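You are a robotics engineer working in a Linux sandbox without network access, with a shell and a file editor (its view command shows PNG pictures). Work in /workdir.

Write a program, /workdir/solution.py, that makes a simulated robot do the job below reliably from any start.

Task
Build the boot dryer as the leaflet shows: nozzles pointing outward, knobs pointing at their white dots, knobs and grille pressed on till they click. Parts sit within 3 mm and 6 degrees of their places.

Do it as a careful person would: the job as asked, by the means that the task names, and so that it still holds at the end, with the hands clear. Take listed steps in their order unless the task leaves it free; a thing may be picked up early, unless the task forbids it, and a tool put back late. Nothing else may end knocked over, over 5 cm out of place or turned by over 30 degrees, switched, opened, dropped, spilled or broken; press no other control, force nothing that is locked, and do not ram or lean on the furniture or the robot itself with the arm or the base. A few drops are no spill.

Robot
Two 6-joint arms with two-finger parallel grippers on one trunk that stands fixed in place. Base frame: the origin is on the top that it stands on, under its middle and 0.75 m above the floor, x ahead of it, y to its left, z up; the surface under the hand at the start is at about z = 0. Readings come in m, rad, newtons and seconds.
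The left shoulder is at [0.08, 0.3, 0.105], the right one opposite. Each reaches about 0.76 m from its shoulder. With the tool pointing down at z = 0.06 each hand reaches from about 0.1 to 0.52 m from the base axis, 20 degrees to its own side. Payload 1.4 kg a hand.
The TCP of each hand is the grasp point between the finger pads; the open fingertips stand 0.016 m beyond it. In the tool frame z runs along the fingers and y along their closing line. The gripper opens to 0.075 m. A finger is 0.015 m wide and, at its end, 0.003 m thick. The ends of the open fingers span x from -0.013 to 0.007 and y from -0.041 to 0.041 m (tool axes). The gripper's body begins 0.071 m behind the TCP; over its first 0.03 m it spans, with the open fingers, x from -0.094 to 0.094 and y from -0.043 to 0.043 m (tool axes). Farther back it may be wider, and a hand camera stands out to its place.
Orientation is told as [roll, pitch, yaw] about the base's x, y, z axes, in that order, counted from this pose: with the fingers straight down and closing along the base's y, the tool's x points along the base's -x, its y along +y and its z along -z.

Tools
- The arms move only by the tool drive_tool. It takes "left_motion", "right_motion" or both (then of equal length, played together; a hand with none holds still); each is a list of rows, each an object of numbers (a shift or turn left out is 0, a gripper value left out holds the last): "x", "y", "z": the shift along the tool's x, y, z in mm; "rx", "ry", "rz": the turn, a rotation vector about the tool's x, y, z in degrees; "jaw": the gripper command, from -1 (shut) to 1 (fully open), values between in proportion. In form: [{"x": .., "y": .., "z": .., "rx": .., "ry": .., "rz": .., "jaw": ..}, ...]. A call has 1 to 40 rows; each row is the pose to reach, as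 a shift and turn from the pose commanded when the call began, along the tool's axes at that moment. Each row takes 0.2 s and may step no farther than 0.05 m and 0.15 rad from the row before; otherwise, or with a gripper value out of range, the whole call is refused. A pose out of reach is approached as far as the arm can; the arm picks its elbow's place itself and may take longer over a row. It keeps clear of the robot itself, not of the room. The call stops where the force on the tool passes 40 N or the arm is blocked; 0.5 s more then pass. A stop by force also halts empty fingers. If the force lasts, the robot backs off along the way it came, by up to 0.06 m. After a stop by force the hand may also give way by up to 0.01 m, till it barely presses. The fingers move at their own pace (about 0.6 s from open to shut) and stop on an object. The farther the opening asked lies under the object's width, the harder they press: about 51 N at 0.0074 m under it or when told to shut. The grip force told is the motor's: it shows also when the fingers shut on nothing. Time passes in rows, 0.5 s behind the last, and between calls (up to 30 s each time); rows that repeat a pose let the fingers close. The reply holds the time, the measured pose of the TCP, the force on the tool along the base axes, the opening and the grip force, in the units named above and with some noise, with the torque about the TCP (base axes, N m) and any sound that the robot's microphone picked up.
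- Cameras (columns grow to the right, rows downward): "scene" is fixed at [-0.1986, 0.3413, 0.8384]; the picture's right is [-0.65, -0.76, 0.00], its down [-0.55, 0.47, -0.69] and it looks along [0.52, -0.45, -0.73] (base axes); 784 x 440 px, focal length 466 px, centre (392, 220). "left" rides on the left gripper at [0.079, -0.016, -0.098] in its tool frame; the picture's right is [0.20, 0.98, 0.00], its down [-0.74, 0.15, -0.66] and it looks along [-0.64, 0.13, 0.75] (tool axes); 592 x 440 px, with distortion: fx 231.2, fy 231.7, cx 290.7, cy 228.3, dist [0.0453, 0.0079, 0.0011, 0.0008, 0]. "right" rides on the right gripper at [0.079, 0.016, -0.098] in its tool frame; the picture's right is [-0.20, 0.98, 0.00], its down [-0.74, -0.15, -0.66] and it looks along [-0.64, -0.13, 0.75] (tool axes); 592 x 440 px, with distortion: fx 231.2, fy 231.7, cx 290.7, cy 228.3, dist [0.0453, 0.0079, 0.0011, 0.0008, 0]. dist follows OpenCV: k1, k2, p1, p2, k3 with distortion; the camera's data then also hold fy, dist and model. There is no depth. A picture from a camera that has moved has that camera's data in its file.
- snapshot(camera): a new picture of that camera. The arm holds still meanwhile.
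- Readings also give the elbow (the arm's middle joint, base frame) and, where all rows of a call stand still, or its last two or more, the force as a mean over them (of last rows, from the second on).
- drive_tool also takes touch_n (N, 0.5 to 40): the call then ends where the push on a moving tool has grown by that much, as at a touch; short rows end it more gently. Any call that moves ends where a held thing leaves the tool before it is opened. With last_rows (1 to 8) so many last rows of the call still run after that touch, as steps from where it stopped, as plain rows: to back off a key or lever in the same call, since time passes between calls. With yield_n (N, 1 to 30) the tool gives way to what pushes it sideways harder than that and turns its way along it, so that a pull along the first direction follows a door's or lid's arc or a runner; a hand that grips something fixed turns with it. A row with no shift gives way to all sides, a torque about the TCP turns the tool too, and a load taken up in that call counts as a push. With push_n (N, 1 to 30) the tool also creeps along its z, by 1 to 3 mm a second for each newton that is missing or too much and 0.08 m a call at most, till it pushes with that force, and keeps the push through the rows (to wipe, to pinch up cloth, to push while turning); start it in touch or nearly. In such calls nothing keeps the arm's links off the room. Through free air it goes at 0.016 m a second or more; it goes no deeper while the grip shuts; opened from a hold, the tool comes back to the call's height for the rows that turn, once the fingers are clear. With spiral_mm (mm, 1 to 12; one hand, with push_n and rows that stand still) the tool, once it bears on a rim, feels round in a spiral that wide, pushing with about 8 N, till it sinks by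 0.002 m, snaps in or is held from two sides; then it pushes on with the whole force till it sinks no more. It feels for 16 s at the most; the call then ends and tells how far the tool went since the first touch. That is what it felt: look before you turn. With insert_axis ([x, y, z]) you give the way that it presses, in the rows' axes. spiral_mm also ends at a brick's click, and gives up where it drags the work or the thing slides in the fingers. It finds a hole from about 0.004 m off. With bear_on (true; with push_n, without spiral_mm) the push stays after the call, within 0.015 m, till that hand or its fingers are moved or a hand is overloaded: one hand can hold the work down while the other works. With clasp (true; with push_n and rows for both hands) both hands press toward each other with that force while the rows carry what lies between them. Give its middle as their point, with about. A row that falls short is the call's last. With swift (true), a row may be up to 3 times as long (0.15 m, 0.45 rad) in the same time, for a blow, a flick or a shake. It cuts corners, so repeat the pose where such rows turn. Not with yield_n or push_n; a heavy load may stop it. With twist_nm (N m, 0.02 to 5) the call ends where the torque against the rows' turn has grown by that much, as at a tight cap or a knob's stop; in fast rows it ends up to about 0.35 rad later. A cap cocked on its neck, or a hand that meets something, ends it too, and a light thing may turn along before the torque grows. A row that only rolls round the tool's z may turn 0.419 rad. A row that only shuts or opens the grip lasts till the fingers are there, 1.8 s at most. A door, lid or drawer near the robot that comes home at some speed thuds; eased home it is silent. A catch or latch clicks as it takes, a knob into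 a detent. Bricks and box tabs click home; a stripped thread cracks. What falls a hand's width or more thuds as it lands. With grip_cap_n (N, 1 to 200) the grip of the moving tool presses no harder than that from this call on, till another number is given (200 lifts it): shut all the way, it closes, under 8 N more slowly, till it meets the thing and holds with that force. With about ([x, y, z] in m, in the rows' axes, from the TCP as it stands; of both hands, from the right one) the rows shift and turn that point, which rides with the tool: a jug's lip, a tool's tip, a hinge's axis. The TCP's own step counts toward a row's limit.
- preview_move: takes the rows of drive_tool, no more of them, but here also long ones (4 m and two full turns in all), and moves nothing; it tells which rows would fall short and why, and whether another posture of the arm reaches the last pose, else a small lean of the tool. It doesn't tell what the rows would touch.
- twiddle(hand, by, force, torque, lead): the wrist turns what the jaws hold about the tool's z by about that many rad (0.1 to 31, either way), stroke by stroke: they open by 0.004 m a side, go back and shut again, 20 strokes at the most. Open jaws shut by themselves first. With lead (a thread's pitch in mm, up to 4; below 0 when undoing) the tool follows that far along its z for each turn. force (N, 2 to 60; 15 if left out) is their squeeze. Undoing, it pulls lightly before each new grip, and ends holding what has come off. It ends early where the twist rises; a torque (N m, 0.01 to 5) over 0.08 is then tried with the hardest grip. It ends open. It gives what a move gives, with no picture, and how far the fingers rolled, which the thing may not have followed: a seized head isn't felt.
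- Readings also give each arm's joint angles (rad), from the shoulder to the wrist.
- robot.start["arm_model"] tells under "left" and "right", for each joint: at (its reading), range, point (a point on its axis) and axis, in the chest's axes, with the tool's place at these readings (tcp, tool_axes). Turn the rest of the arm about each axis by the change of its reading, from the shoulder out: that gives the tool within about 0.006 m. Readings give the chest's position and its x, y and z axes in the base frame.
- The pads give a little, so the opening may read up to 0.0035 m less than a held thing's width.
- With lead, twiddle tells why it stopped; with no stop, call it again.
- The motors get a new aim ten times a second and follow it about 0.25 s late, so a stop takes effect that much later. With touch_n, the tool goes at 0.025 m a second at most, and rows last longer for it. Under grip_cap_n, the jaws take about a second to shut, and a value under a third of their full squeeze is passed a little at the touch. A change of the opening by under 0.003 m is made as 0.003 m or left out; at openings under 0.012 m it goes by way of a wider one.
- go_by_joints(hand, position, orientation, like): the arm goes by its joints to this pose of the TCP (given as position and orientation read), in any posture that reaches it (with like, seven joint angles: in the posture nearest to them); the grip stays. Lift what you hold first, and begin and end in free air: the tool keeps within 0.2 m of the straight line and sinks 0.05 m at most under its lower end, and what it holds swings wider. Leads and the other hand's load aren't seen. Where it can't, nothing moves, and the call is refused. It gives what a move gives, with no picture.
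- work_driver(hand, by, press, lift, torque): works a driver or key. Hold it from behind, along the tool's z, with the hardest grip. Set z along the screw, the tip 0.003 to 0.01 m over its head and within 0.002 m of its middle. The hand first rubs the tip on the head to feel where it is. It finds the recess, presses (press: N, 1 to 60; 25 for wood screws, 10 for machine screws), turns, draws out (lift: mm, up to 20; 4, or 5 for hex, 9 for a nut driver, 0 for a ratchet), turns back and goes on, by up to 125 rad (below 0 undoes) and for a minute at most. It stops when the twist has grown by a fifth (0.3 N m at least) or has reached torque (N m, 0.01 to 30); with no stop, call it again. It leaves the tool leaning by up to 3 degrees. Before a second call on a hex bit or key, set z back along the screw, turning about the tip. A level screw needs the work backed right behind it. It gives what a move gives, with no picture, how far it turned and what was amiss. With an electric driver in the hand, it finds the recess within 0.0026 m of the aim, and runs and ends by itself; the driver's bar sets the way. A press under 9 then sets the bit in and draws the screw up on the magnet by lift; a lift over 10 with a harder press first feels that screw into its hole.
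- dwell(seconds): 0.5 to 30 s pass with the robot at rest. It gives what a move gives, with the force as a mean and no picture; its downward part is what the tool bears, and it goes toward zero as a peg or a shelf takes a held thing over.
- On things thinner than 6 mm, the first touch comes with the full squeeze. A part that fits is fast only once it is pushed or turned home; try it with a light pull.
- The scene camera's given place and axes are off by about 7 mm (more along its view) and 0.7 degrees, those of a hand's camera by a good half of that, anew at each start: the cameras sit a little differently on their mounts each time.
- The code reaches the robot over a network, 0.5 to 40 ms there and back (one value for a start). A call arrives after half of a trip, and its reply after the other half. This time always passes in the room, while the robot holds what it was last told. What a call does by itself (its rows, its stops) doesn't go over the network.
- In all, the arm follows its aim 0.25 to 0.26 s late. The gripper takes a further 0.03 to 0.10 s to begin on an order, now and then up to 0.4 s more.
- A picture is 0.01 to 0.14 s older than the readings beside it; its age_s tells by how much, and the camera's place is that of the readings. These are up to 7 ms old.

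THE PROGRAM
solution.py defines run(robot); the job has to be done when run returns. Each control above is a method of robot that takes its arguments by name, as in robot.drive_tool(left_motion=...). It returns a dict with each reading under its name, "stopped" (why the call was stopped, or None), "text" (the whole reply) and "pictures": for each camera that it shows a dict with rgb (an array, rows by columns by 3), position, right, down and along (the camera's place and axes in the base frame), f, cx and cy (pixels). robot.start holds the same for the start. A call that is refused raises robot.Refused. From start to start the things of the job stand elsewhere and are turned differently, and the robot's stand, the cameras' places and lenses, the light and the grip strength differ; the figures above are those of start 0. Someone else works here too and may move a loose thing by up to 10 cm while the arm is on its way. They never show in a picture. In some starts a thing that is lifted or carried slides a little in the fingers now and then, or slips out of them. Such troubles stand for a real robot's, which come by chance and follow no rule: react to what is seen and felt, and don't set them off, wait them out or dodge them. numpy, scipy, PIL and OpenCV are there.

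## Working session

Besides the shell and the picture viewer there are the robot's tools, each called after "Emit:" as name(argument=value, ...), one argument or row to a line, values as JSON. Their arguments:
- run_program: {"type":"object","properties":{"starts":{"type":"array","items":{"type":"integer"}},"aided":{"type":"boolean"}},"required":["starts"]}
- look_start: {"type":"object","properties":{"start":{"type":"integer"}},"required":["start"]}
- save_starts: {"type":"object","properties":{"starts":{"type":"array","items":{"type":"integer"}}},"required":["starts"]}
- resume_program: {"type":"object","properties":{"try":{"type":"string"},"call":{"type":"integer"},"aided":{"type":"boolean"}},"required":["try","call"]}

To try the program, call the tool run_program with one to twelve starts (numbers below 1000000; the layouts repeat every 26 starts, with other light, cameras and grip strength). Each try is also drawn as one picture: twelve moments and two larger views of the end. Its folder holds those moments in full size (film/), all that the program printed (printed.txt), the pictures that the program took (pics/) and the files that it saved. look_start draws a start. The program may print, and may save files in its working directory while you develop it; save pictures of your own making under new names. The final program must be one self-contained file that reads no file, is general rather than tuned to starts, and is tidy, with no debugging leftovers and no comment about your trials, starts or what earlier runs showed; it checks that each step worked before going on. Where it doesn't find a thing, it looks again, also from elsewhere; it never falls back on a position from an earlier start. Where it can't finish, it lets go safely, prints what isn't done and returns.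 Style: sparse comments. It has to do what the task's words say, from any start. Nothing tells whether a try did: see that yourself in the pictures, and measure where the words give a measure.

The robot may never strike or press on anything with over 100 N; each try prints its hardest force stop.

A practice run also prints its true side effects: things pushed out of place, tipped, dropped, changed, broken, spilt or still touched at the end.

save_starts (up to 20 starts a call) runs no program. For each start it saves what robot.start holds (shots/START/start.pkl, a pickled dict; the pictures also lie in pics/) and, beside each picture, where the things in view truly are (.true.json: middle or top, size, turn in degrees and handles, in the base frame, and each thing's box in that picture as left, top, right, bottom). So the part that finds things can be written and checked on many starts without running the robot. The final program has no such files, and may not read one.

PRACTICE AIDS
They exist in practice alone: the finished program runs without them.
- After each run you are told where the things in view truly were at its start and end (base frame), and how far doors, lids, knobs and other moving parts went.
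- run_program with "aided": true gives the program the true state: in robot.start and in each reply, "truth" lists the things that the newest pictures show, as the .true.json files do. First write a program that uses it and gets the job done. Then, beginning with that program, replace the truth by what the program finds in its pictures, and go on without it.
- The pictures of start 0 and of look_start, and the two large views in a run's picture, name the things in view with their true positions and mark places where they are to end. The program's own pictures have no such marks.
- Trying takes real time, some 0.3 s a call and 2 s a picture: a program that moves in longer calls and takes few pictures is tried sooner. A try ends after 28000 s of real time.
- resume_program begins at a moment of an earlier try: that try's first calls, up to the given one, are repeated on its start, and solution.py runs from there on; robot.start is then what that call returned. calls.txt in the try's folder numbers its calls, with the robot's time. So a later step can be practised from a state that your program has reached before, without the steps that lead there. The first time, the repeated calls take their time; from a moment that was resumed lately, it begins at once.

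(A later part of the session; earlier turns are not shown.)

```bash
cd /workdir; for s in 226 227 233; do ls runs/039_start$s; ls runs/039_start$s/pics | wc -l; done; tail -60 runs/039_start226/calls.txt | cut -c1-220; cat dev/debug.py; cat dev/load.py
```

```text
calls.txt
film
film.png
pics
printed.txt
solution.py
390
calls.txt
film
film.png
pics
printed.txt
solution.py
310
calls.txt
film
film.png
pics
printed.txt
solution.py
128
812 1307.4 s snapshot
813 1308.6 s drive_tool
814 1308.6 s snapshot
815 1314.9 s snapshot
816 1322.0 s drive_tool
817 1326.3 s drive_tool
818 1330.2 s drive_tool
819 1331.3 s drive_tool
820 1332.5 s drive_tool
821 1332.5 s snapshot
822 1333.8 s drive_tool
823 1333.8 s snapshot
824 1335.8 s drive_tool
825 1339.5 s drive_tool
826 1340.6 s drive_tool
827 1340.6 s snapshot
828 1342.8 s drive_tool
829 1342.8 s snapshot
830 1345.4 s drive_tool
831 1345.4 s snapshot
832 1366.1 s drive_tool
833 1366.1 s preview_move
834 1366.1 s preview_move
835 1366.1 s preview_move
836 1366.2 s preview_move
837 1366.2 s preview_move
838 1366.2 s preview_move
839 1366.2 s preview_move
840 1366.2 s preview_move
841 1366.2 s preview_move
842 1366.2 s preview_move
843 1366.2 s preview_move
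844 1366.2 s preview_move
845 1366.4 s preview_move
846 1366.4 s preview_move
847 1366.4 s preview_move
848 1366.4 s preview_move
849 1366.4 s preview_move
850 1366.4 s preview_move
851 1366.4 s preview_move
852 1366.4 s preview_move
853 1366.5 s preview_move
854 1366.5 s preview_move
855 1366.5 s preview_move
856 1366.5 s preview_move
857 1366.7 s preview_move
858 1366.7 s preview_move
859 1366.7 s preview_move
860 1366.7 s preview_move
861 1366.7 s preview_move
862 1366.7 s preview_move
863 1366.7 s preview_move
864 1366.7 s preview_move
865 1366.8 s preview_move
866 1366.8 s preview_move
867 1366.8 s preview_move
868 1366.8 s preview_move
869 1366.8 s preview_move
870 1384.5 s drive_tool
871 1386.6 s drive_tool
import sys; sys.path.insert(0,'/workdir/dev')
import core, pickle, time, traceback, re, os
from core import *
np.set_printoptions(precision=1,suppress=True,linewidth=170)
INITIAL=[]; STATES=[]; LOG=[]; MOVES=[]; T0=time.time(); OUT=[]; S=[]; EVENTS=[]
def mm(T): return (to_twist(T)/np.repeat([MM,DEG],3)).round(1)
def now(): return max(a.reply['t'] for a in S[0].arms.values()) if S else 0
def say(*a):
    OUT.append(' '.join(str(x) for x in a))
    with open('debug.txt','a') as f: f.write(OUT[-1]+'\n')
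def event(x): EVENTS.append(f'{now():.0f}:{x}'); say('!!',EVENTS[-1])
def hook(cls,name,after=None,before=None):
    raw=cls.__dict__[name] if isinstance(cls,type) else None
    f=getattr(cls,name)
    def g(*a,**k):
        if before: before(*a,**k)
        r=f(*a,**k)
        if after: after(r,*a,**k)
        return r
    setattr(cls,name,staticmethod(g) if isinstance(raw,staticmethod) else g)
LAST={'fits':[]}
hook(core,'fit',lambda r,shape,*a,**k: LAST['fits'].append(r))
hook(Surveyor,'__init__',lambda r,s,*a: S.append(s))
def _look(v,s,camera):
    v.n=len(LOG); v.notes=[]; os.makedirs('v',exist_ok=True); cv2.imwrite(f'v/{v.n}.png',np.dstack([v.rgb,v.free*255]),[cv2.IMWRITE_PNG_COMPRESSION,1])
    LOG.append(dict(camera=camera,focal=v.focal,centre=v.centre,dist=v.dist,read=v.read,pose=v.pose,q=v.q,way=v.way,gap=s.arms[camera].gap if camera in s.arms else 0,mount=s.calibration.mount(camera) if camera in s.arms else None,notes=v.notes,t=now(),used=False))
hook(Surveyor,'look',_look)
def best(): return max(LAST['fits'],key=lambda f:f.score)
def _sight0(s,v,*a,**k): LAST['fits']=[]; LAST['T']=inv(v.pose)@s.calibration.dryer
def _sight(r,s,v,*a,**k):
    if not LAST['fits']: return
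    f=best(); say('    sight',v.n,v.camera,r,mm(inv(LAST['T'])@f.pose),round(f.share,2),f.count); v.notes.append(('dryer',f.pose,'sight',f.share))
hook(Surveyor,'sight',_sight,_sight0)
def _m0(s,v,part,*a,**k): LAST['fits']=[]; LAST['P']=part.pose
def _m(r,s,v,part,*a,**k):
    f=best(); who=sys._getframe(2).f_code.co_name
    say('    measure',v.n,who,part.kind.name,'NONE' if r is None else mm(inv(LAST['P'])@r),round(f.share,2),f.count); v.notes.append((part.kind.name,f.pose if r is None else inv(v.pose)@r,who,f.share))
    if r is None and who!='review': event(f'unseen {part.kind.name} in {who} #{v.n}')
hook(Surveyor,'measure',_m,_m0)
def _h0(s,v,m,*a,**k): LAST['fits']=[]; LAST['H']=m.held
def _h(r,s,v,m,*a,**k):
    f=best(); r=f.share>0.3; d=mm(inv(LAST['H'])@m.held); say('    held',v.n,r,d,round(f.share,2),f.count); v.notes.append((m.part.kind.name,inv(LOG[v.n]['mount'])@m.held,'held',f.share))
    if not r or norm(d[:3])>3 or norm(d[3:5])>4: event(f'held {m.part.kind.name} #{v.n} {r} {d}')
hook(Builder,'measure_held',_h,_h0)
def _drive(r,arm,poses,gap=None,**o):
    p=arm.reply; MOVES.append(dict(hand=arm.hand,t=p['t'],q=arm.q.copy(),aim=poses[-1],way=arm.way.copy(),F=p[arm.hand+'_wrist_force'],M=p[arm.hand+'_ft_torque'],n=len(poses),gap=arm.gap,o=o,adrift=arm.adrift,stopped=p['stopped'],who=sys._getframe(3).f_code.co_name,tool=arm.tool))
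    if p['stopped']: event('STOP '+p['stopped'].split(':',1)[-1][:40])
    elif r: event('GUARD '+sys._getframe(5).f_code.co_name)
    extra=[l[:200] for l in p['text'].split('\n') if 'out of reach' in l or not re.match(r'(t|left|right|chest|stops so)[^:]*:',l)]
    if extra and extra!=LAST.get('extra'): say('      text',extra)
    LAST['extra']=extra
hook(Arm,'drive',_drive)
hook(Arm,'settle',lambda r,arm,tool,point,*a,**k: say('      nudge' if a[0]==0 else '      settle',r,arm.miss(tool,point)*1000,mm(inv(tool)@arm.tool)[3:]))
def _p0(arm,point,force): LAST['pt']=apply(arm.tool,point[None])[0]
hook(Arm,'press',lambda r,arm,point,force: say('      press',force,(apply(arm.tool,point[None])[0]-LAST['pt'])*1000,'z',round(apply(arm.tool,point[None])[0,2]*1000,1),'F',MOVES[-2]['F'],arm.clicked),_p0)
def _carry0(s,m):
    say(f"{now():.0f}s CARRY {m.part.kind.name} {m.hand} {'reseat' if m.part.place else 'place' if m.place else 'relay'} from {(m.part.pose[:2,3]*1000).round()} to {(m.target[:2,3]*1000).round()} yaw {heading(m.target)/DEG:.0f} tilt {np.sign(-m.grip[2,0])*(180-lean(m.grip)/DEG):.0f} w {m.hold.width*1000:.0f} score {m.score*1000:.0f} keep {s.keep_off*1000:.0f} wall {time.time()-T0:.0f}")
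hook(Builder,'carry',None,_carry0)
hook(Builder,'approach',lambda r,s,arm,m: None if r else event('replan '+m.part.kind.name))
hook(Builder,'grasp',lambda r,s,arm,m: say('    grasp gap',round((arm.gap-m.hold.width)*1000,1),'force',arm.reply[arm.hand+'_finger_force']))
def _enter(r,s,arm,m,seated):
    say('    enter',r,'miss',arm.miss(seated,m.held[:3,3])*1000)
    if not r: event('jam '+m.part.kind.name[:4])
hook(Builder,'enter',_enter)
hook(Surveyor,'search',lambda r,s: INITIAL or INITIAL.extend((p.kind.name,p.pose,False) for p in s.parts))
def _home(r,s,arm,m,seated):
    say('    home',r,'miss',arm.miss(seated,m.held[:3,3])*1000)
    if not r: event('nothome '+m.part.kind.name[:4])
hook(Builder,'push_home',_home)
def off(s,place):
    d=mm(inv(s.calibration.dryer@place.pose())@place.part.pose); d[5]=wrap((heading(place.part.pose)-heading(s.calibration.dryer)-place.yaw)/DEG,360/place.kind.turns) if place.kind.turns<36 else 0
    return d
def _insp(r,s,place,*a):
    say('    inspect',place.kind.name,off(s,place),'sound',place.sound)
    if not place.sound: event(f'off {place.kind.name[:4]} z{off(s,place)[2]:.0f} a{off(s,place)[5]:.0f}')
hook(Builder,'inspect',_insp)
hook(Calibration,'loosen',lambda *a: event('loosen'))
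hook(Surveyor,'lose',lambda r,s,part,near: event('lose '+part.kind.name+' in '+sys._getframe(2).f_code.co_name))
hook(Surveyor,'detect',lambda r,s,*a,**k: say(f'{now():.0f}s detect: missing',[k.name for k in s.missing()],'doubtful',len(r),'views',[v.n for v in s.views],[(p.kind.name,(p.pose[:3,3]*1000).round().tolist(),round(lean(p.pose)/DEG)) for p in s.parts[LAST['n']:]]),lambda s,*a,**k: (LAST.update(n=len(s.parts)),STATES.append(dict(views=[v.n for v in s.views],parts=[(p.kind.name,p.pose,p.place is not None) for p in s.parts],a=a))))
_init=Failed.__init__
def _failed(self,*a): _init(self,*a); event('F '+str(a[0])[-28:]+'@'+sys._getframe(2).f_code.co_name)
Failed.__init__=_failed
import json
CFG=json.load(open('/workdir/dev/config.json')); START=re.findall(r'start(\d+)',os.getcwd()); DROPS=list(CFG.get(START[-1] if START else '',[]))
_plain=Arm.drive; RNG=np.random.default_rng(int(START[-1]) if START else 0)
def _dropping(arm,poses,gap=None,**o):
    f=sys._getframe(3)
    if DROPS and f.f_code.co_name=='go' and f.f_locals.get('part') and f.f_locals['part'].kind.name[:3] in DROPS and len(poses)>8:
        DROPS.remove(f.f_locals['part'].kind.name[:3]); k=int(RNG.integers(2,min(len(poses)-3,36))); rows=arm.rows(poses[:k+3])
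        for r in rows[arm.hand+'_motion'][k:]: r['jaw']=float(min(1,2*(arm.gap+0.012)/OPEN-1))
        arm.take(arm.robot.drive_tool(**rows)); arm.aim=poses[k+2]; event(f"DROP {f.f_locals['part'].kind.name} at {(arm.tool[:3,3]*1000).round()} #{len(LOG)}"); _plain(arm,[arm.aim]*4,0); return True
    return _plain(arm,poses,gap,**o)
Arm.drive=_dropping
_advance=Builder.advance
def _skipping(s,places):
    try: return _advance(s,places)
    except Stuck as e:
        if not CFG: raise
        p=places[0]; event(f'SKIP {p.kind.name}'); gone=[p]
        for st in s.steps:
            for q in st:
                if q.below in gone: gone.append(q)
        for q in gone: q.done=True
        s.steps[-2:]=[[q for q in st if q not in gone or q.kind not in s.missing()] for st in s.steps[-2:]]
        if p.kind in s.missing():
            for st in s.steps:
                if p in st: st.remove(p)
Builder.advance=_skipping
TRUTH={}
def save(s):
    vs=[dict(e,final=s.calibration.camera(SimpleNamespace(**e))[0]) for e in LOG]
    pickle.dump(dict(views=vs,x=s.calibration.x,cov=s.calibration.cov,leaflet=s.leaflet,bounds=getattr(s,'bounds',None),room=s.room,moves=MOVES,states=STATES,truth=TRUTH,initial=INITIAL,parts=[(p.kind.name,p.pose,p.place is not None) for p in s.parts]),open('log.pkl','wb'))
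_inspect=Builder.inspect
Builder.inspect=lambda s,place,*a: _inspect(s,place,*a) if place.part else None
def main(robot):
    if not START and CFG: DROPS.extend(list(CFG.values())[int(abs(robot.start['left_position'][0]*1e4+robot.start['right_position'][1]*1e4))%len(CFG)])
    say(os.getcwd(),DROPS)
    class Spy:
        def __getattr__(self,n): return getattr(real,n)
        def snapshot(self,**k):
            r=real.snapshot(**k); TRUTH[len(LOG)]=r.get('truth'); return r
    real=robot; robot=Spy()
    try: core.run(robot)
    except Exception: say(traceback.format_exc()); print(traceback.format_exc()[-500:])
    s=S[0]; print(len(LOG),'pics',round(time.time()-T0),'s;',len(EVENTS),'events:','|'.join(e for e in EVENTS if ':held' not in e and (not CFG or 'SKIP' in e))[:260])
    print('yaws',[round(float(off(s,p)[5]),1) for st in s.steps for p in st if p.part and p.kind.turns==1])
    save(S[0])
import sys; sys.path.insert(0,'/workdir/dev')
from core import *
import pickle,glob,json
np.set_printoptions(precision=1,suppress=True,linewidth=170)
def mm(T): return (to_twist(T)/np.repeat([MM,DEG],3)).round(1)
KINDS={k.name:k for k in (CEDAR,FILTER,GRILLE,HEAT_KNOB,TIMER_KNOB,CUP,TUBE,EXTENSION,BOOT,SHOE)}
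def mk(e,final=True):
    if 'rgb' not in e:
        im=cv2.imread(e['file'],-1); e=dict(e,rgb=im[...,:3].copy(),free=np.packbits(im[...,3]>0))
    R=e['read']; v=View(e['camera'],dict(rgb=e['rgb'],f=e['focal'][0],fy=e['focal'][1],cx=e['centre'][0]+.5,cy=e['centre'][1]+.5,dist=e['dist'],position=R[:3,3],right=R[:3,0],down=R[:3,1],along=R[:3,2]))
    v.pose=e['final' if final else 'pose']; v.free=np.unpackbits(e['free']).reshape(v.free.shape); v.q=e['q']; v.way=e['way']; v.gap=e['gap']; v.mount=e['mount']; v.used=e['used']; v.notes=e.get('notes',[])
    return v
class Lazy:
    def __init__(s,run,meta,final): s.run,s.meta,s.final=run,meta,final
    def __len__(s): return len(s.meta)
    def __getitem__(s,i):
        v=mk(dict(s.meta[i],file=f'/workdir/runs/{s.run}/v/{i}.png'),s.final); v.n=i; return v
def load(run,final=True):
    d=pickle.load(open(f'/workdir/runs/{run}/log.pkl','rb')); d['meta']=d['views']; d['views']=Lazy(run,d['meta'],final)
    d['dryer']=standing(*d['x'][:3]); return d
def crop(v,shape,T,size=330,label='',draw=True,gamma=0.7,pad=1.25):
    uv=v.pixels(apply(T,shape.corners)); c=(uv.min(0)+uv.max(0))/2; w=max((uv.max(0)-uv.min(0)).max()*pad,40); s=size/w
    if v.camera!='scene': s=-s
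    M=np.array([[s,0,size/2-s*c[0]],[0,s,size/2-s*c[1]]])
    im=cv2.warpAffine((255*(v.rgb[...,::-1]/255.)**gamma).astype('u1'),M,(size,size),flags=cv2.INTER_CUBIC)
    if draw:
        e=Edges(v,shape,T,2)
        for p,o,wt in zip(e.uv,e.offset,e.weight):
            q=M@np.r_[p,1]; cv2.circle(im,(int(q[0]*4),int(q[1]*4)),5,(0,255,0) if abs(o)<0.8 and wt>0.3 else (0,0,255),-1,cv2.LINE_AA,2)
    cv2.putText(im,label,(3,14),0,0.45,(0,255,255),1); return im
def sheet(ims,cols,out='/workdir/v/a.png'):
    ims=list(ims)
    while len(ims)%cols: ims.append(ims[0]*0)
    cv2.imwrite(out,np.vstack([np.hstack(ims[i:i+cols]) for i in range(0,len(ims),cols)]))
PAL=np.array([(120,170,200),(0,0,0),(255,255,255),(255,0,0),(0,200,0),(0,140,255),(40,60,130),(0,0,255),(255,0,255),(128,128,128)],'u1')
def up(v,im): return im[::-1,::-1].copy() if v.camera!='scene' else cv2.resize(im,(592,440))
NAMES={'boot nozzle':BOOT,'shoe nozzle':SHOE,'long air tube':TUBE,'short extension tube':EXTENSION,'drip cup':CUP,'cedar scent block':CEDAR,'dryer air filter':FILTER,'dryer intake grille':GRILLE}
def truth(start):
    out=[]; D=None
    for f in glob.glob(f'/workdir/shots/{start%26}/pics/*true.json'):
        for t in json.load(open(f))['things']:
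            x,y=t['centre'][:2]
            if t['name']=='boot dryer base': D=standing(x,y,(t['yaw']+90)*DEG)
            elif t['name'] in NAMES:
                k=NAMES[t['name']]; T=standing(x,y,t['yaw']*DEG)@shift([{SHOE:-0.0105,BOOT:-0.014}.get(k,0),0,0])
                if not any(norm(T[:2,3]-o[1][:2,3])<0.01 for o in out): out.append((k,T))
    return D,out
def runs(pat): return sorted(r.split('/')[-2] for r in glob.glob(f'/workdir/runs/{pat}/log.pkl'))
def startof(r): return int(r.split('start')[1])
def calib(d):
    c=Calibration(); c.x=d['x']; c.cov=d['cov']; return c
def offline(r,cls=None):
    d=load(r); st=pickle.load(open(f'/workdir/shots/{startof(r)%26}/start.pkl','rb'))
    s=(cls or Surveyor)(SimpleNamespace(start=st)); s.calibration.x=d['x']; s.calibration.cov=d['cov']; s.leaflet=d['leaflet']; s.bounds=d['bounds']; s.room=d['room']; s.room.pop('unknown',0)
    s.views=[v for v in d['views'] if v.used]
    for a in s.arms.values(): a.q=PARKED.copy()
    return s,d
def restore(r,parts=None):
    s,d=offline(r,Builder); s.parts=[]
    for name,P,placed in parts or d['parts']:
        part=Part(KINDS[name],P); s.parts.append(part)
        if placed:
            pl=min((p for st in s.steps for p in st if p.kind is part.kind),key=lambda p:norm((s.calibration.dryer@p.pose()-P)[:3,3])); part.place=pl; pl.part=part; pl.done=True
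    return s,d
def todo(s): return next(filter(None,([p for p in st if not p.done] for st in s.steps)),None)
def tell(s,m): return m and f"{m.part.kind.name} {m.hand} {'reseat' if m.part.place else 'place' if m.place else 'relay'} to {(m.target[:2,3]*1000).round()} tilt {np.sign(-m.grip[2,0])*(180-lean(m.grip)/DEG):.0f} hold {m.part.kind.holds.index(m.hold)} score {m.score*1000:.0f} keep {s.keep_off*1000:.0f}"
```

View /workdir/runs/039_start226/film.png

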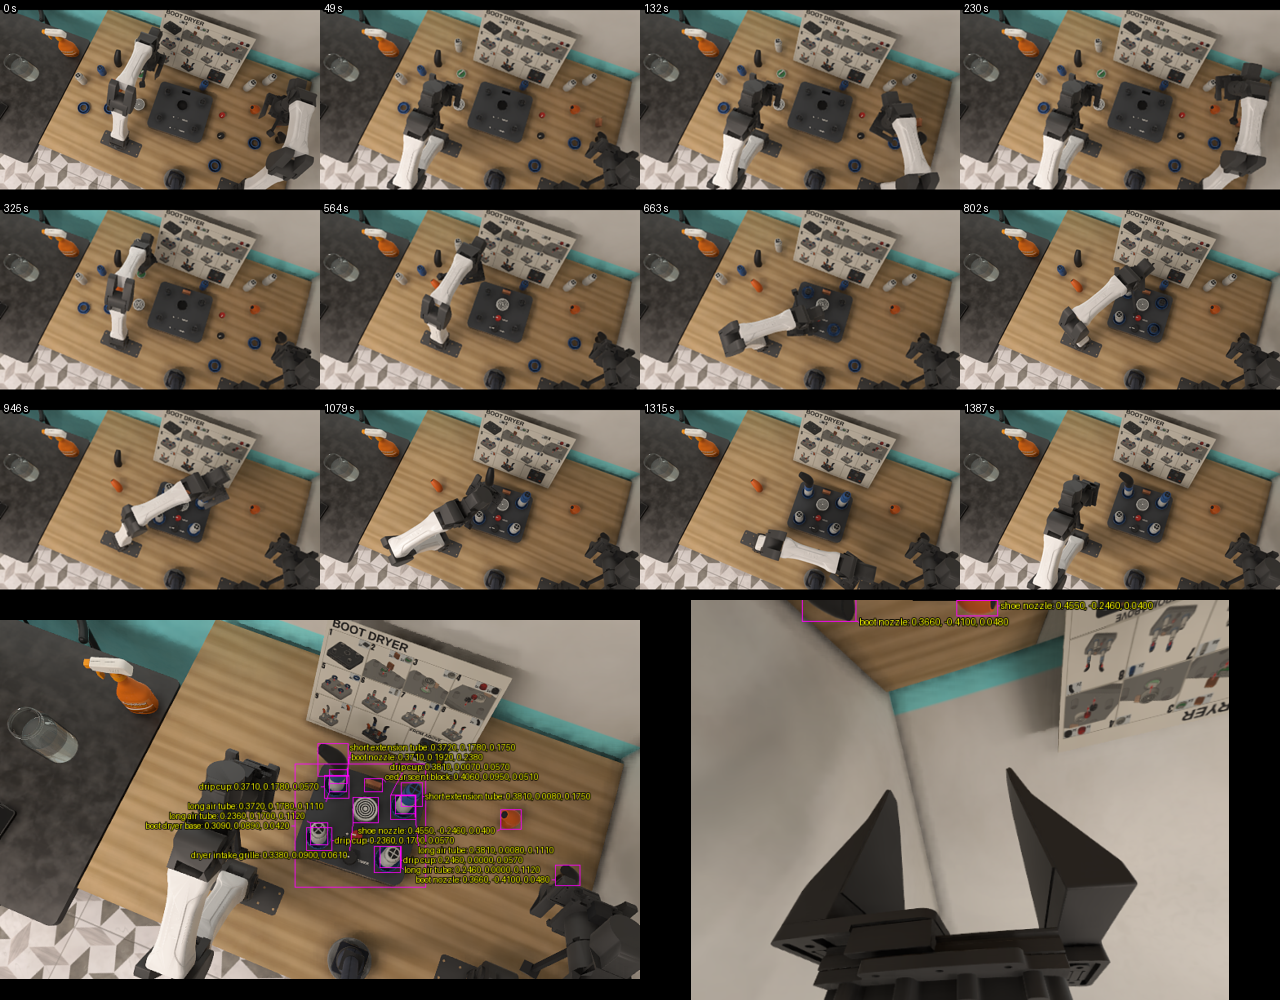

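View /workdir/runs/039_start227/film.png

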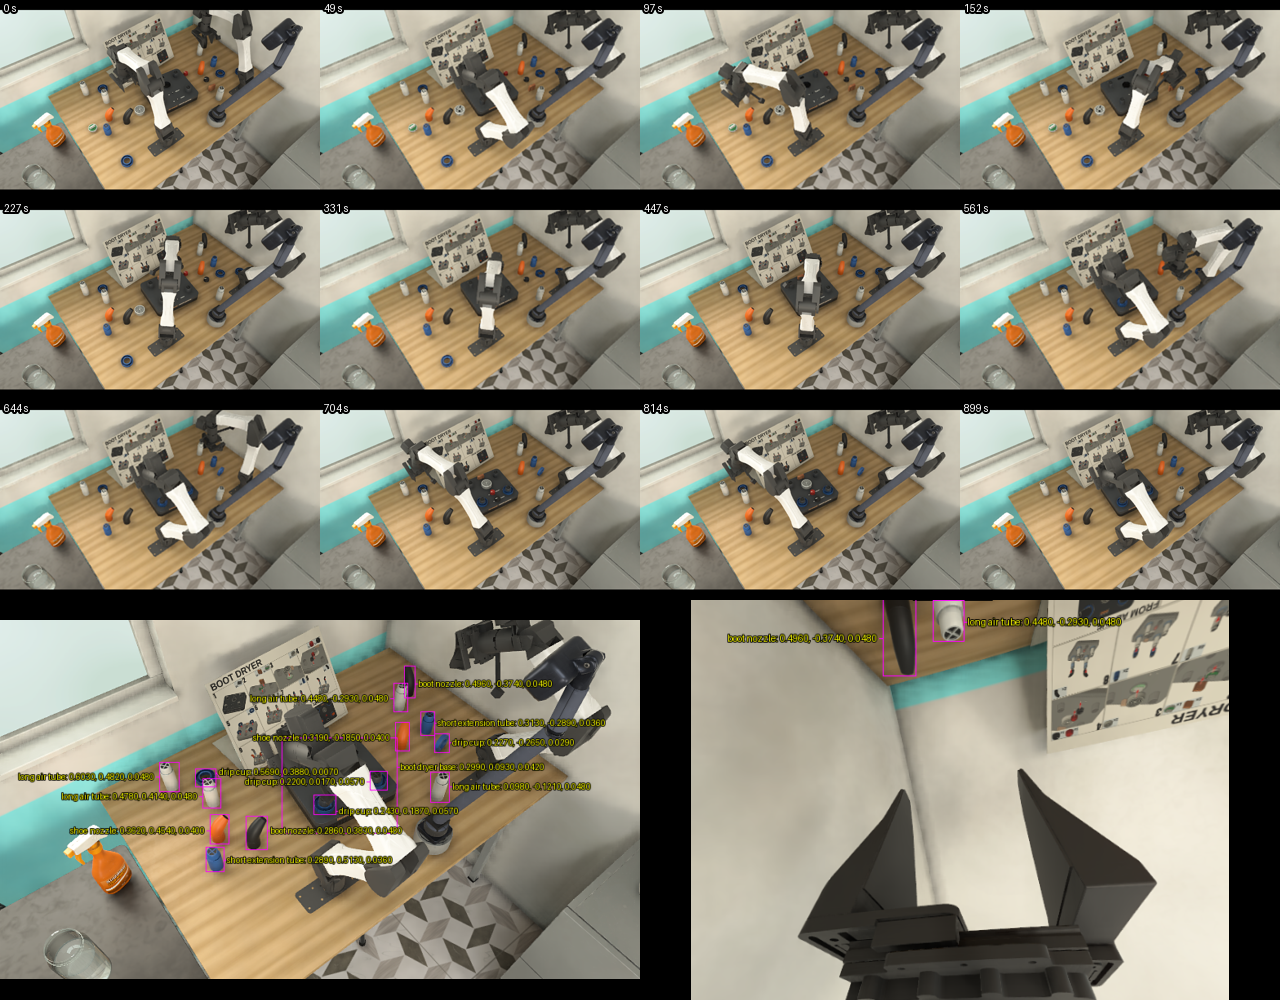

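View /workdir/runs/039_start233/film.png

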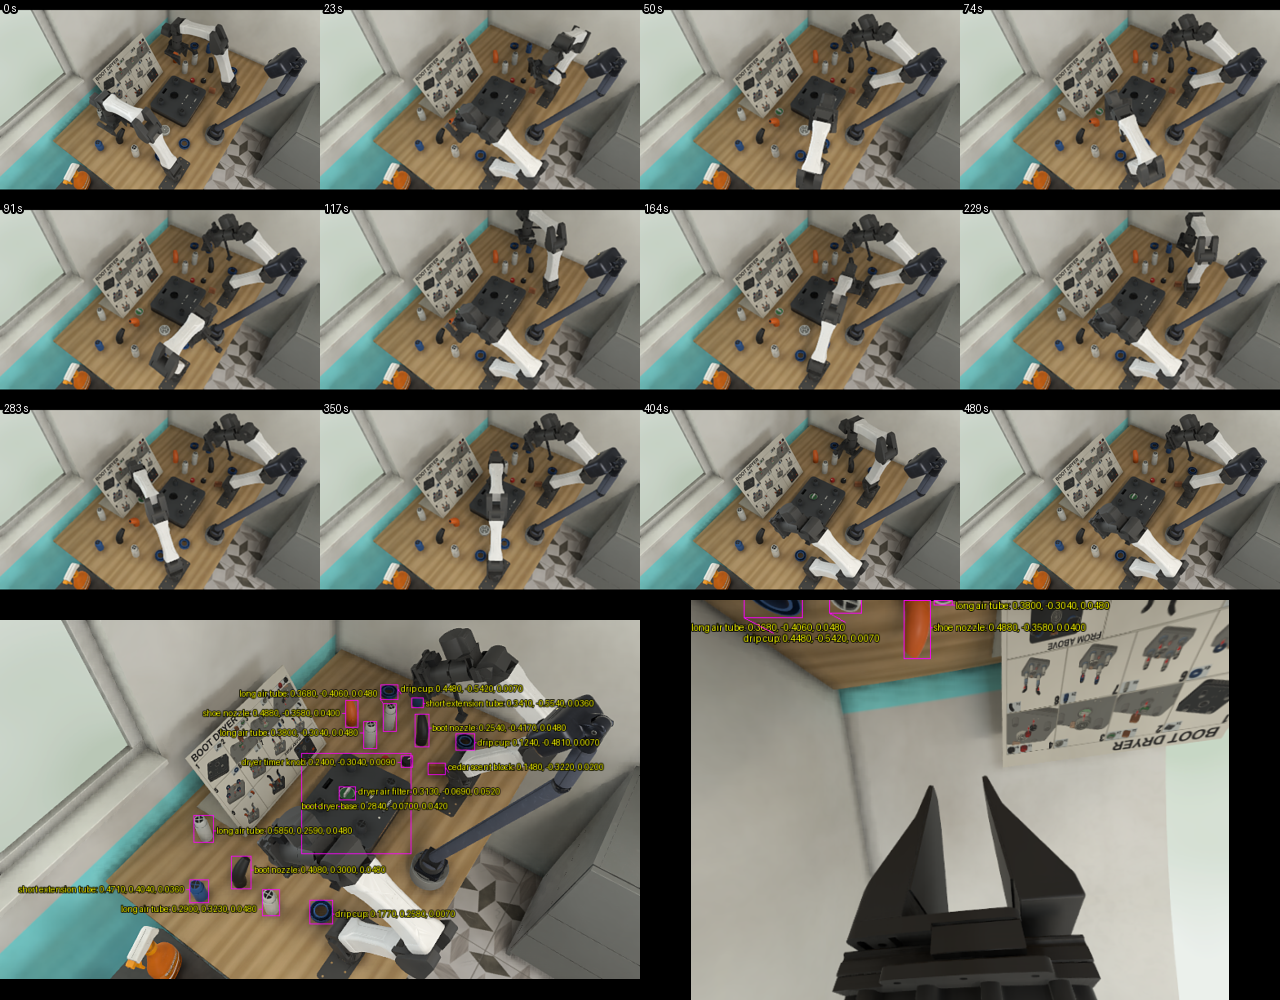

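```bash
cd /workdir; ls runs/039_start233/pics | tr '\n' ' '; echo; cat runs/039_start233/calls.txt | awk '{printf "%s:%s:%s ", $1,$2,substr($4,1,4)}' | cut -c1-6000; cat runs/039_start233/pics/$(ls runs/039_start233/pics | grep json | tail -1)
```

```text
000_left.json 000_left.png 000_right.json 000_right.png 000_scene.json 000_scene.png 011_right.json 011_right.png 015_right.json 015_right.png 019_right.json 019_right.png 022_right.json 022_right.png 026_right.json 026_right.png 029_right.json 029_right.png 033_right.json 033_right.png 038_right.json 038_right.png 043_left.json 043_left.png 047_left.json 047_left.png 051_left.json 051_left.png 055_left.json 055_left.png 058_left.json 058_left.png 062_left.json 062_left.png 065_left.json 065_left.png 069_left.json 069_left.png 072_scene.json 072_scene.png 075_left.json 075_left.png 078_left.json 078_left.png 080_left.json 080_left.png 082_left.json 082_left.png 086_right.json 086_right.png 088_right.json 088_right.png 091_right.json 091_right.png 094_right.json 094_right.png 096_right.json 096_right.png 098_right.json 098_right.png 099_scene.json 099_scene.png 104_left.json 104_left.png 108_left.json 108_left.png 121_left.json 121_left.png 132_scene.json 132_scene.png 140_right.json 140_right.png 142_right.json 142_right.png 147_left.json 147_left.png 150_left.json 150_left.png 152_scene.json 152_scene.png 155_left.json 155_left.png 157_left.json 157_left.png 159_left.json 159_left.png 163_left.json 163_left.png 166_left.json 166_left.png 177_left.json 177_left.png 182_left.json 182_left.png 200_left.json 200_left.png 211_left.json 211_left.png 232_left.json 232_left.png 248_left.json 248_left.png 249_scene.json 249_scene.png 268_right.json 268_right.png 270_right.json 270_right.png 272_right.json 272_right.png 273_scene.json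 273_scene.png 288_right.json 288_right.png 290_right.json 290_right.png 293_right.json 293_right.png 294_scene.json 294_scene.png 312_right.json 312_right.png 314_right.json 314_right.png 316_right.json 316_right.png 317_scene.json 317_scene.png 
1:0.8:go_b 2:2.1:driv 3:2.9:go_b 4:4.2:driv 5:6.5:driv 6:8.9:driv 7:12.1:driv 8:13.1:dwel 9:13.1:snap 10:17.5:driv 11:18.5:dwel 12:18.6:snap 13:22.0:driv 14:23.0:dwel 15:23.1:snap 16:26.4:driv 17:27.4:dwel 18:27.4:snap 19:30.0:driv 20:31.0:dwel 21:31.0:snap 22:33.8:driv 23:34.8:dwel 24:34.8:snap 25:37.3:driv 26:38.3:dwel 27:38.4:snap 28:41.9:driv 29:43.0:driv 30:44.0:dwel 31:44.1:snap 32:46.5:driv 33:49.9:driv 34:50.9:dwel 35:50.9:snap 36:55.0:driv 37:56.0:dwel 38:56.0:snap 39:60.7:driv 40:61.7:dwel 41:61.8:snap 42:65.1:driv 43:66.1:dwel 44:66.1:snap 45:69.5:driv 46:70.6:dwel 47:70.6:snap 48:73.6:driv 49:74.7:dwel 50:74.7:snap 51:77.3:driv 52:78.3:dwel 53:78.3:snap 54:81.3:driv 55:82.3:dwel 56:82.3:snap 57:86.4:driv 58:86.4:snap 59:91.4:driv 60:91.4:snap 61:96.6:driv 62:96.6:snap 63:99.2:driv 64:99.2:snap 65:100.5:driv 66:100.5:snap 67:103.8:driv 68:107.0:driv 69:107.0:snap 70:109.2:driv 71:109.3:snap 72:112.0:driv 73:112.0:snap 74:117.5:driv 75:117.5:snap 76:120.9:driv 77:120.9:snap 78:123.0:driv 79:123.0:snap 80:134.1:snap 81:145.5:driv 82:151.4:driv 83:152.5:driv 84:152.6:snap 85:153.0:prev 86:155.3:driv 87:155.3:snap 88:156.9:driv 89:157.8:driv 90:159.2:driv 91:160.1:driv 92:161.0:driv 93:161.9:driv 94:162.8:driv 95:163.7:driv 96:164.8:driv 97:164.8:prev 98:167.2:driv 99:167.2:snap 100:175.0:driv 101:175.8:go_b 102:178.3:driv 103:209.0:go_b 104:211.9:driv 105:213.1:driv 106:213.8:go_b 107:216.1:driv 108:216.1:snap 109:218.1:driv 110:218.9:go_b 111:220.0:driv 112:220.8:go_b 113:226.1:driv 114:229.1:driv 115:229.1:snap 116:230.6:driv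 117:230.7:snap 118:244.2:driv 119:247.3:driv 120:248.4:driv 121:248.4:snap 122:249.1:prev 123:251.6:driv 124:251.6:snap 125:254.5:driv 126:254.5:snap 127:256.1:driv 128:257.6:driv 129:257.6:snap 130:260.2:driv 131:260.2:snap 132:263.4:driv 133:263.4:snap 134:268.1:driv 135:269.2:driv 136:269.2:snap 137:269.7:prev 138:272.4:driv 139:272.4:snap 140:273.9:driv 141:274.8:driv 142:275.8:driv 143:276.7:driv 144:278.8:driv 145:279.7:driv 146:280.8:driv 147:280.8:prev 148:282.9:driv 149:282.9:snap 150:285.8:driv 151:288.3:driv 152:288.3:prev 153:289.4:driv 154:289.4:snap 155:291.2:driv 156:292.1:driv 157:293.1:driv 158:294.0:driv 159:294.9:driv 160:295.8:driv 161:296.7:driv 162:298.2:driv 163:299.1:driv 164:300.0:driv 165:300.9:driv 166:301.9:driv 167:304.2:driv 168:305.5:driv 169:306.8:driv 170:307.7:driv 171:307.7:snap 172:309.6:driv 173:312.1:driv 174:313.4:driv 175:315.0:driv 176:316.3:driv 177:319.6:driv 178:321.7:driv 179:323.2:driv 180:324.1:driv 181:324.1:snap 182:326.2:driv 183:327.1:driv 184:328.0:driv 185:328.9:driv 186:329.9:driv 187:330.8:driv 188:331.8:driv 189:332.7:driv 190:333.6:driv 191:334.5:driv 192:337.0:driv 193:338.5:driv 194:340.0:driv 195:341.3:driv 196:344.6:driv 197:346.9:driv 198:349.0:driv 199:350.1:driv 200:350.1:snap 201:352.7:driv 202:353.6:driv 203:354.5:driv 204:355.4:driv 205:356.3:driv 206:357.2:driv 207:358.1:driv 208:359.1:driv 209:361.2:driv 210:362.5:driv 211:364.8:driv 212:366.1:driv 213:367.2:driv 214:369.3:driv 215:369.3:snap 216:369.8:snap 217:372.6:driv 218:372.6:prev 219:372.6:prev 220:372.6:prev 221:372.6:prev 222:373.8:driv 223:373.8:prev 224:373.8:prev 225:373.8:prev 226:373.8:prev 227:373.8:prev 228:373.9:prev 229:373.9:prev 230:373.9:prev 231:387.1:driv 232:389.8:driv 233:391.1:driv 234:391.1:snap 235:393.5:driv 236:393.5:snap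 237:397.9:driv 238:397.9:snap 239:404.2:snap 240:407.0:driv 241:407.0:prev 242:407.0:prev 243:407.0:prev 244:407.0:prev 245:408.0:driv 246:408.0:prev 247:408.0:prev 248:408.0:prev 249:408.1:prev 250:408.1:prev 251:408.1:prev 252:415.1:driv 253:416.4:driv 254:416.4:snap 255:420.1:driv 256:420.1:snap 257:425.9:driv 258:425.9:snap 259:439.6:snap 260:442.4:driv 261:442.4:prev 262:442.4:prev 263:442.5:prev 264:442.5:prev 265:443.4:driv 266:443.4:prev 267:443.4:prev 268:443.4:prev 269:443.5:prev 270:443.5:prev 271:443.5:prev 272:443.5:prev 273:443.6:prev 274:451.5:driv 275:454.3:driv 276:455.4:driv 277:455.4:snap 278:457.5:driv 279:457.6:snap 280:461.5:driv 281:461.6:snap 282:469.4:snap 283:472.2:driv 284:472.2:prev 285:472.2:prev 286:472.2:prev 287:472.3:prev 288:473.2:driv 289:473.2:prev 290:473.2:prev 291:473.2:prev 292:473.3:prev 293:473.3:prev 294:473.3:prev 295:473.4:prev 296:473.4:prev 297:479.7:driv 
{"position": [-0.1195, 0.6388, 1.2526], "right": [-0.8121, -0.5835, 0.0], "down": [-0.481, 0.6695, -0.566], "along": [0.3303, -0.4597, -0.8244], "f": 604.4, "cx": 392.0, "cy": 220.0, "age_s": 0.061}
```

```bash
cd /workdir; cat > dev/m2.py <<'EOF'
import sys,cv2,numpy as np,glob,os
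run=sys.argv[1]; names=sys.argv[2:]
ims=[]
for n in names:
    f=glob.glob(f'/workdir/runs/{run}/pics/{int(n):03d}_*.png')[0]
    im=cv2.imread(f); im=(255*(im/255.)**0.75).astype('u1')
    im=cv2.resize(im,(592,440)) if 'scene' in f else im[::-1,::-1].copy()
    im=cv2.resize(im,(444,330),interpolation=cv2.INTER_AREA)
    cv2.putText(im,os.path.basename(f),(3,14),0,0.5,(0,255,255),1); ims.append(im)
while len(ims)%3: ims.append(ims[0]*0)
cv2.imwrite('/workdir/v/a.png',np.vstack([np.hstack(ims[i:i+3]) for i in range(0,len(ims),3)]))
EOF
python3 dev/m2.py 039_start233 99 104 108 121 132 140 142 147 150; ls runs/039_start227/pics | grep png | tail -75 | tr '\n' ' '; ls runs/039_start233/film
```

```text
377_right.png 380_left.png 382_left.png 386_right.png 389_left.png 394_right.png 396_right.png 400_left.png 402_left.png 405_right.png 408_left.png 411_right.png 414_right.png 416_right.png 419_right.png 426_right.png 431_right.png 440_right.png 441_scene.png 444_left.png 445_scene.png 447_left.png 449_left.png 451_left.png 454_right.png 456_right.png 458_right.png 461_left.png 465_right.png 467_right.png 470_left.png 473_right.png 475_right.png 478_left.png 482_right.png 486_right.png 487_scene.png 491_left.png 492_scene.png 496_left.png 498_left.png 500_left.png 502_left.png 505_right.png 508_right.png 511_left.png 514_right.png 516_right.png 519_left.png 522_right.png 525_right.png 528_left.png 531_right.png 533_right.png 534_scene.png 537_left.png 538_scene.png 540_left.png 542_left.png 544_left.png 546_left.png 549_right.png 551_right.png 553_right.png 555_right.png 557_right.png 560_left.png 563_left.png 566_right.png 569_left.png 571_left.png 574_right.png 575_scene.png 578_left.png 579_scene.png 00_0s.png
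01_23s.png
02_50s.png
03_74s.png
04_91s.png
05_117s.png
06_164s.png
07_229s.png
08_283s.png
09_350s.png
10_404s.png
11_480s.png
```

View /workdir/v/a.png

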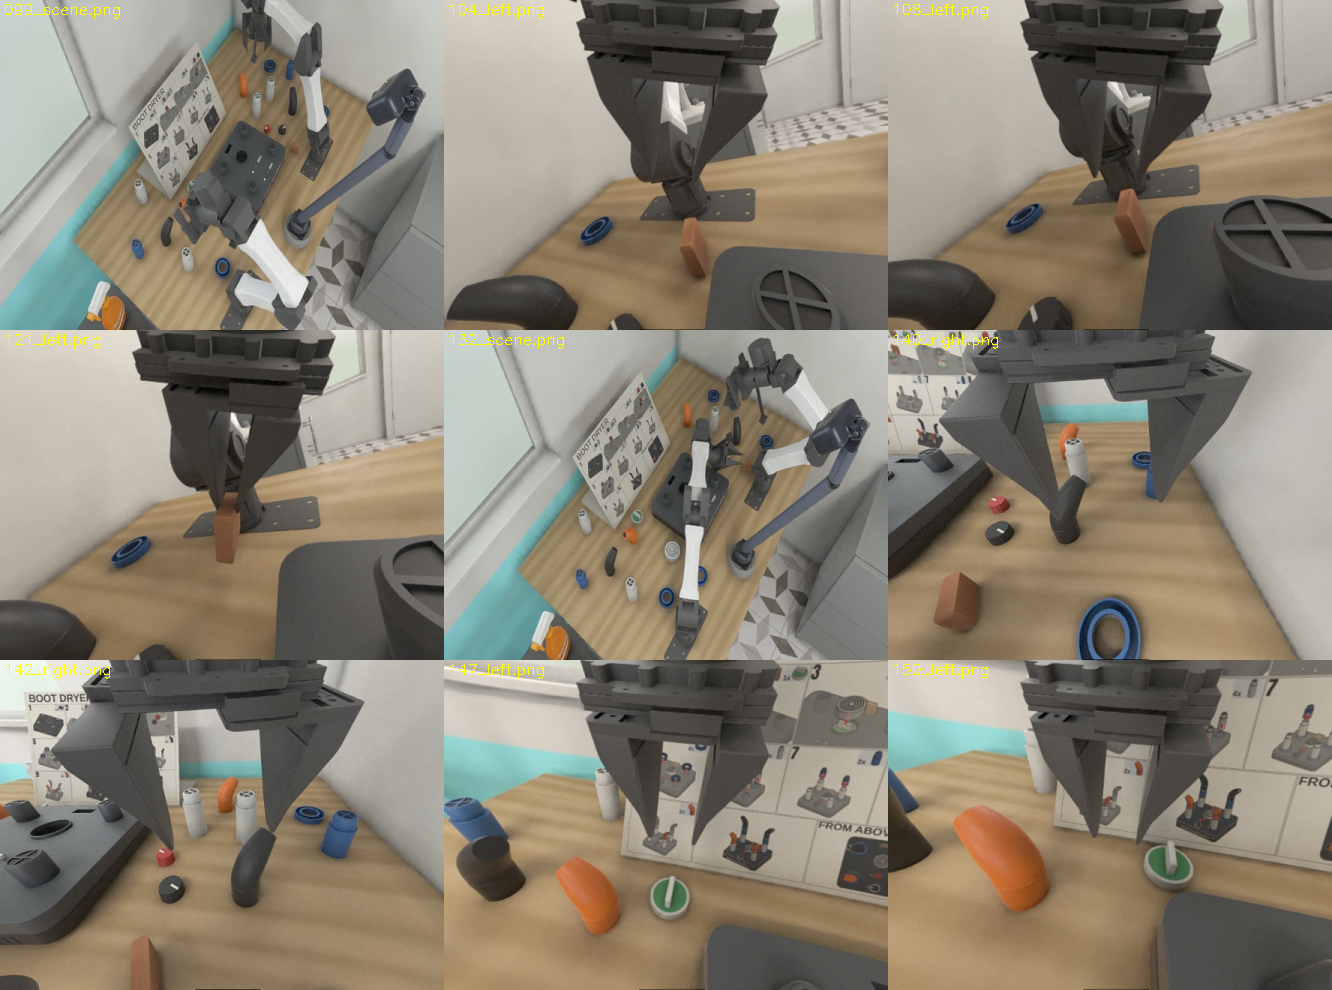

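```bash
cd /workdir; ls runs/039_start227/pics | grep png | tail -105 | head -45 | tr '\n' ' '; echo; cat runs/039_start227/calls.txt | awk '$2>520 && $2<720{printf "%s:%s:%s ", $1,$2,substr($4,1,4)}' | cut -c1-6000; python3 dev/m2.py 039_start227 411 414 416 419 426 431 440 441 444 
```

```text
204_left.png 207_left.png 213_left.png 219_left.png 231_left.png 232_scene.png 235_left.png 238_left.png 247_left.png 252_left.png 262_left.png 263_scene.png 267_right.png 270_right.png 285_right.png 291_right.png 312_right.png 315_right.png 316_scene.png 320_left.png 323_left.png 330_left.png 336_left.png 349_left.png 350_scene.png 353_right.png 356_right.png 371_scene.png 373_right.png 375_right.png 377_right.png 380_left.png 382_left.png 386_right.png 389_left.png 394_right.png 396_right.png 400_left.png 402_left.png 405_right.png 408_left.png 411_right.png 414_right.png 416_right.png 419_right.png 
352:520.2:driv 353:521.0:go_b 354:521.9:driv 355:522.0:snap 356:527.0:driv 357:527.0:snap 358:532.5:driv 359:535.2:driv 360:535.3:snap 361:538.5:driv 362:538.5:snap 363:542.3:driv 364:545.3:driv 365:545.4:snap 366:549.1:driv 367:552.1:driv 368:552.1:snap 369:555.1:driv 370:557.9:driv 371:558.0:snap 372:561.4:driv 373:561.4:snap 374:566.7:driv 375:566.8:snap 376:567.3:prev 377:570.0:driv 378:570.1:snap 379:571.7:driv 380:572.7:driv 381:574.2:driv 382:575.4:driv 383:575.4:prev 384:577.6:driv 385:577.6:snap 386:580.8:driv 387:584.0:driv 388:584.0:prev 389:585.2:driv 390:585.2:snap 391:586.6:driv 392:589.0:driv 393:591.5:driv 394:592.9:driv 395:594.0:driv 396:595.1:driv 397:597.3:driv 398:597.3:snap 399:598.0:snap 400:603.9:driv 401:607.5:driv 402:607.5:snap 403:608.4:snap 404:612.4:driv 405:612.4:snap 406:615.2:driv 407:615.2:snap 408:616.9:driv 409:616.9:snap 410:620.5:driv 411:623.3:driv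 412:623.4:snap 413:625.0:driv 414:625.0:snap 415:628.2:driv 416:628.3:snap 417:632.7:driv 418:636.3:driv 419:636.3:snap 420:639.9:driv 421:644.1:driv 422:644.2:snap 423:648.2:driv 424:648.2:snap 425:653.2:driv 426:656.6:driv 427:656.6:snap 428:660.0:driv 429:663.6:driv 430:663.6:snap 431:666.8:driv 432:666.9:snap 433:670.8:driv 434:674.2:driv 435:674.2:snap 436:677.9:driv 437:681.9:driv 438:681.9:snap 439:683.9:driv 440:686.7:driv 441:689.2:driv 442:689.2:snap 443:690.4:snap 444:693.6:driv 445:699.0:driv 446:702.6:driv 447:702.6:snap 448:703.7:snap 449:705.9:driv 450:706.7:go_b 451:707.6:driv 452:707.6:snap 453:709.2:driv 454:709.3:snap 455:711.7:driv 456:711.7:snap 
```

View /workdir/v/a.png

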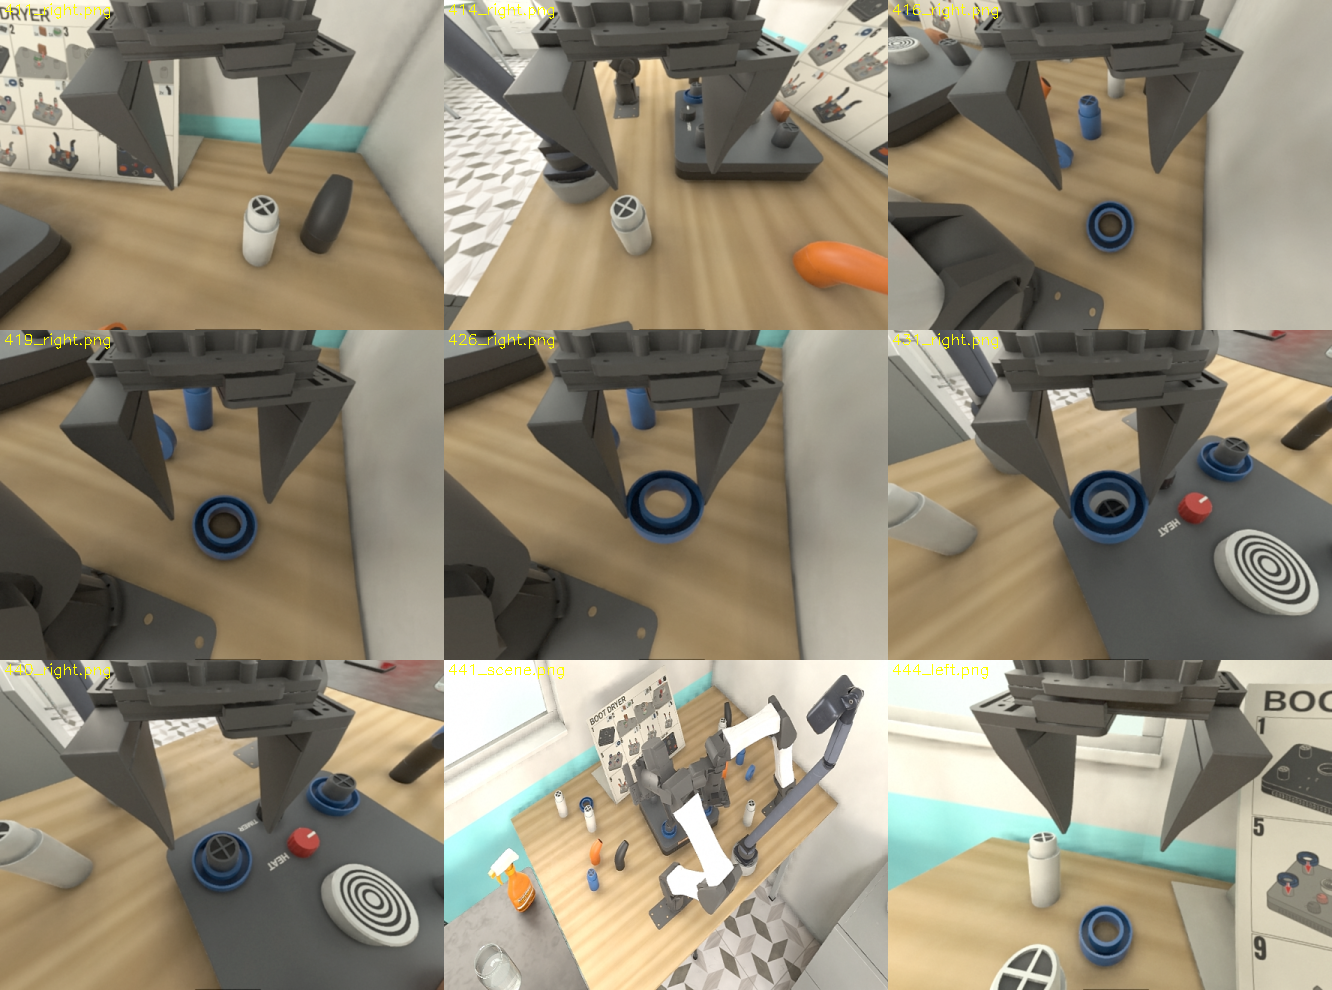

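```bash
cd /workdir; cat runs/039_start227/calls.txt | awk '$2>440 && $2<525{printf "%s:%s:%s ", $1,$2,substr($4,1,4)}' | cut -c1-6000; python3 dev/m2.py 039_start227 353 356 371 373 375 377 444 491 537; ls runs | awk -F'start' '{n=$2%26; if(n==18||n==19||n==25) print $0, n}' | tr '\n' ';'
```

```text
307:440.4:driv 308:441.5:driv 309:442.6:driv 310:443.8:driv 311:446.1:driv 312:446.2:snap 313:446.8:snap 314:453.2:driv 315:457.6:driv 316:457.6:snap 317:458.9:prev 318:461.6:driv 319:461.7:snap 320:463.3:driv 321:464.2:driv 322:465.2:driv 323:466.1:driv 324:468.2:driv 325:469.2:driv 326:470.1:driv 327:471.1:driv 328:472.0:driv 329:473.0:driv 330:474.3:driv 331:475.7:driv 332:478.0:driv 333:478.1:snap 334:484.2:driv 335:484.2:snap 336:487.1:driv 337:487.2:snap 338:489.4:driv 339:489.4:snap 340:493.1:driv 341:496.1:driv 342:496.1:snap 343:499.4:driv 344:499.4:snap 345:503.8:driv 346:507.2:driv 347:507.2:snap 348:511.5:driv 349:514.3:driv 350:514.4:snap 351:517.2:driv 352:520.2:driv 353:521.0:go_b 354:521.9:driv 355:522.0:snap 
011_start18 18;012_start45 19;015_start18 18;016_start18 18;019_start18 18;028_start123 19;028_start129 25;037_start181 25;039_start226 18;039_start227 19;039_start233 25;
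```

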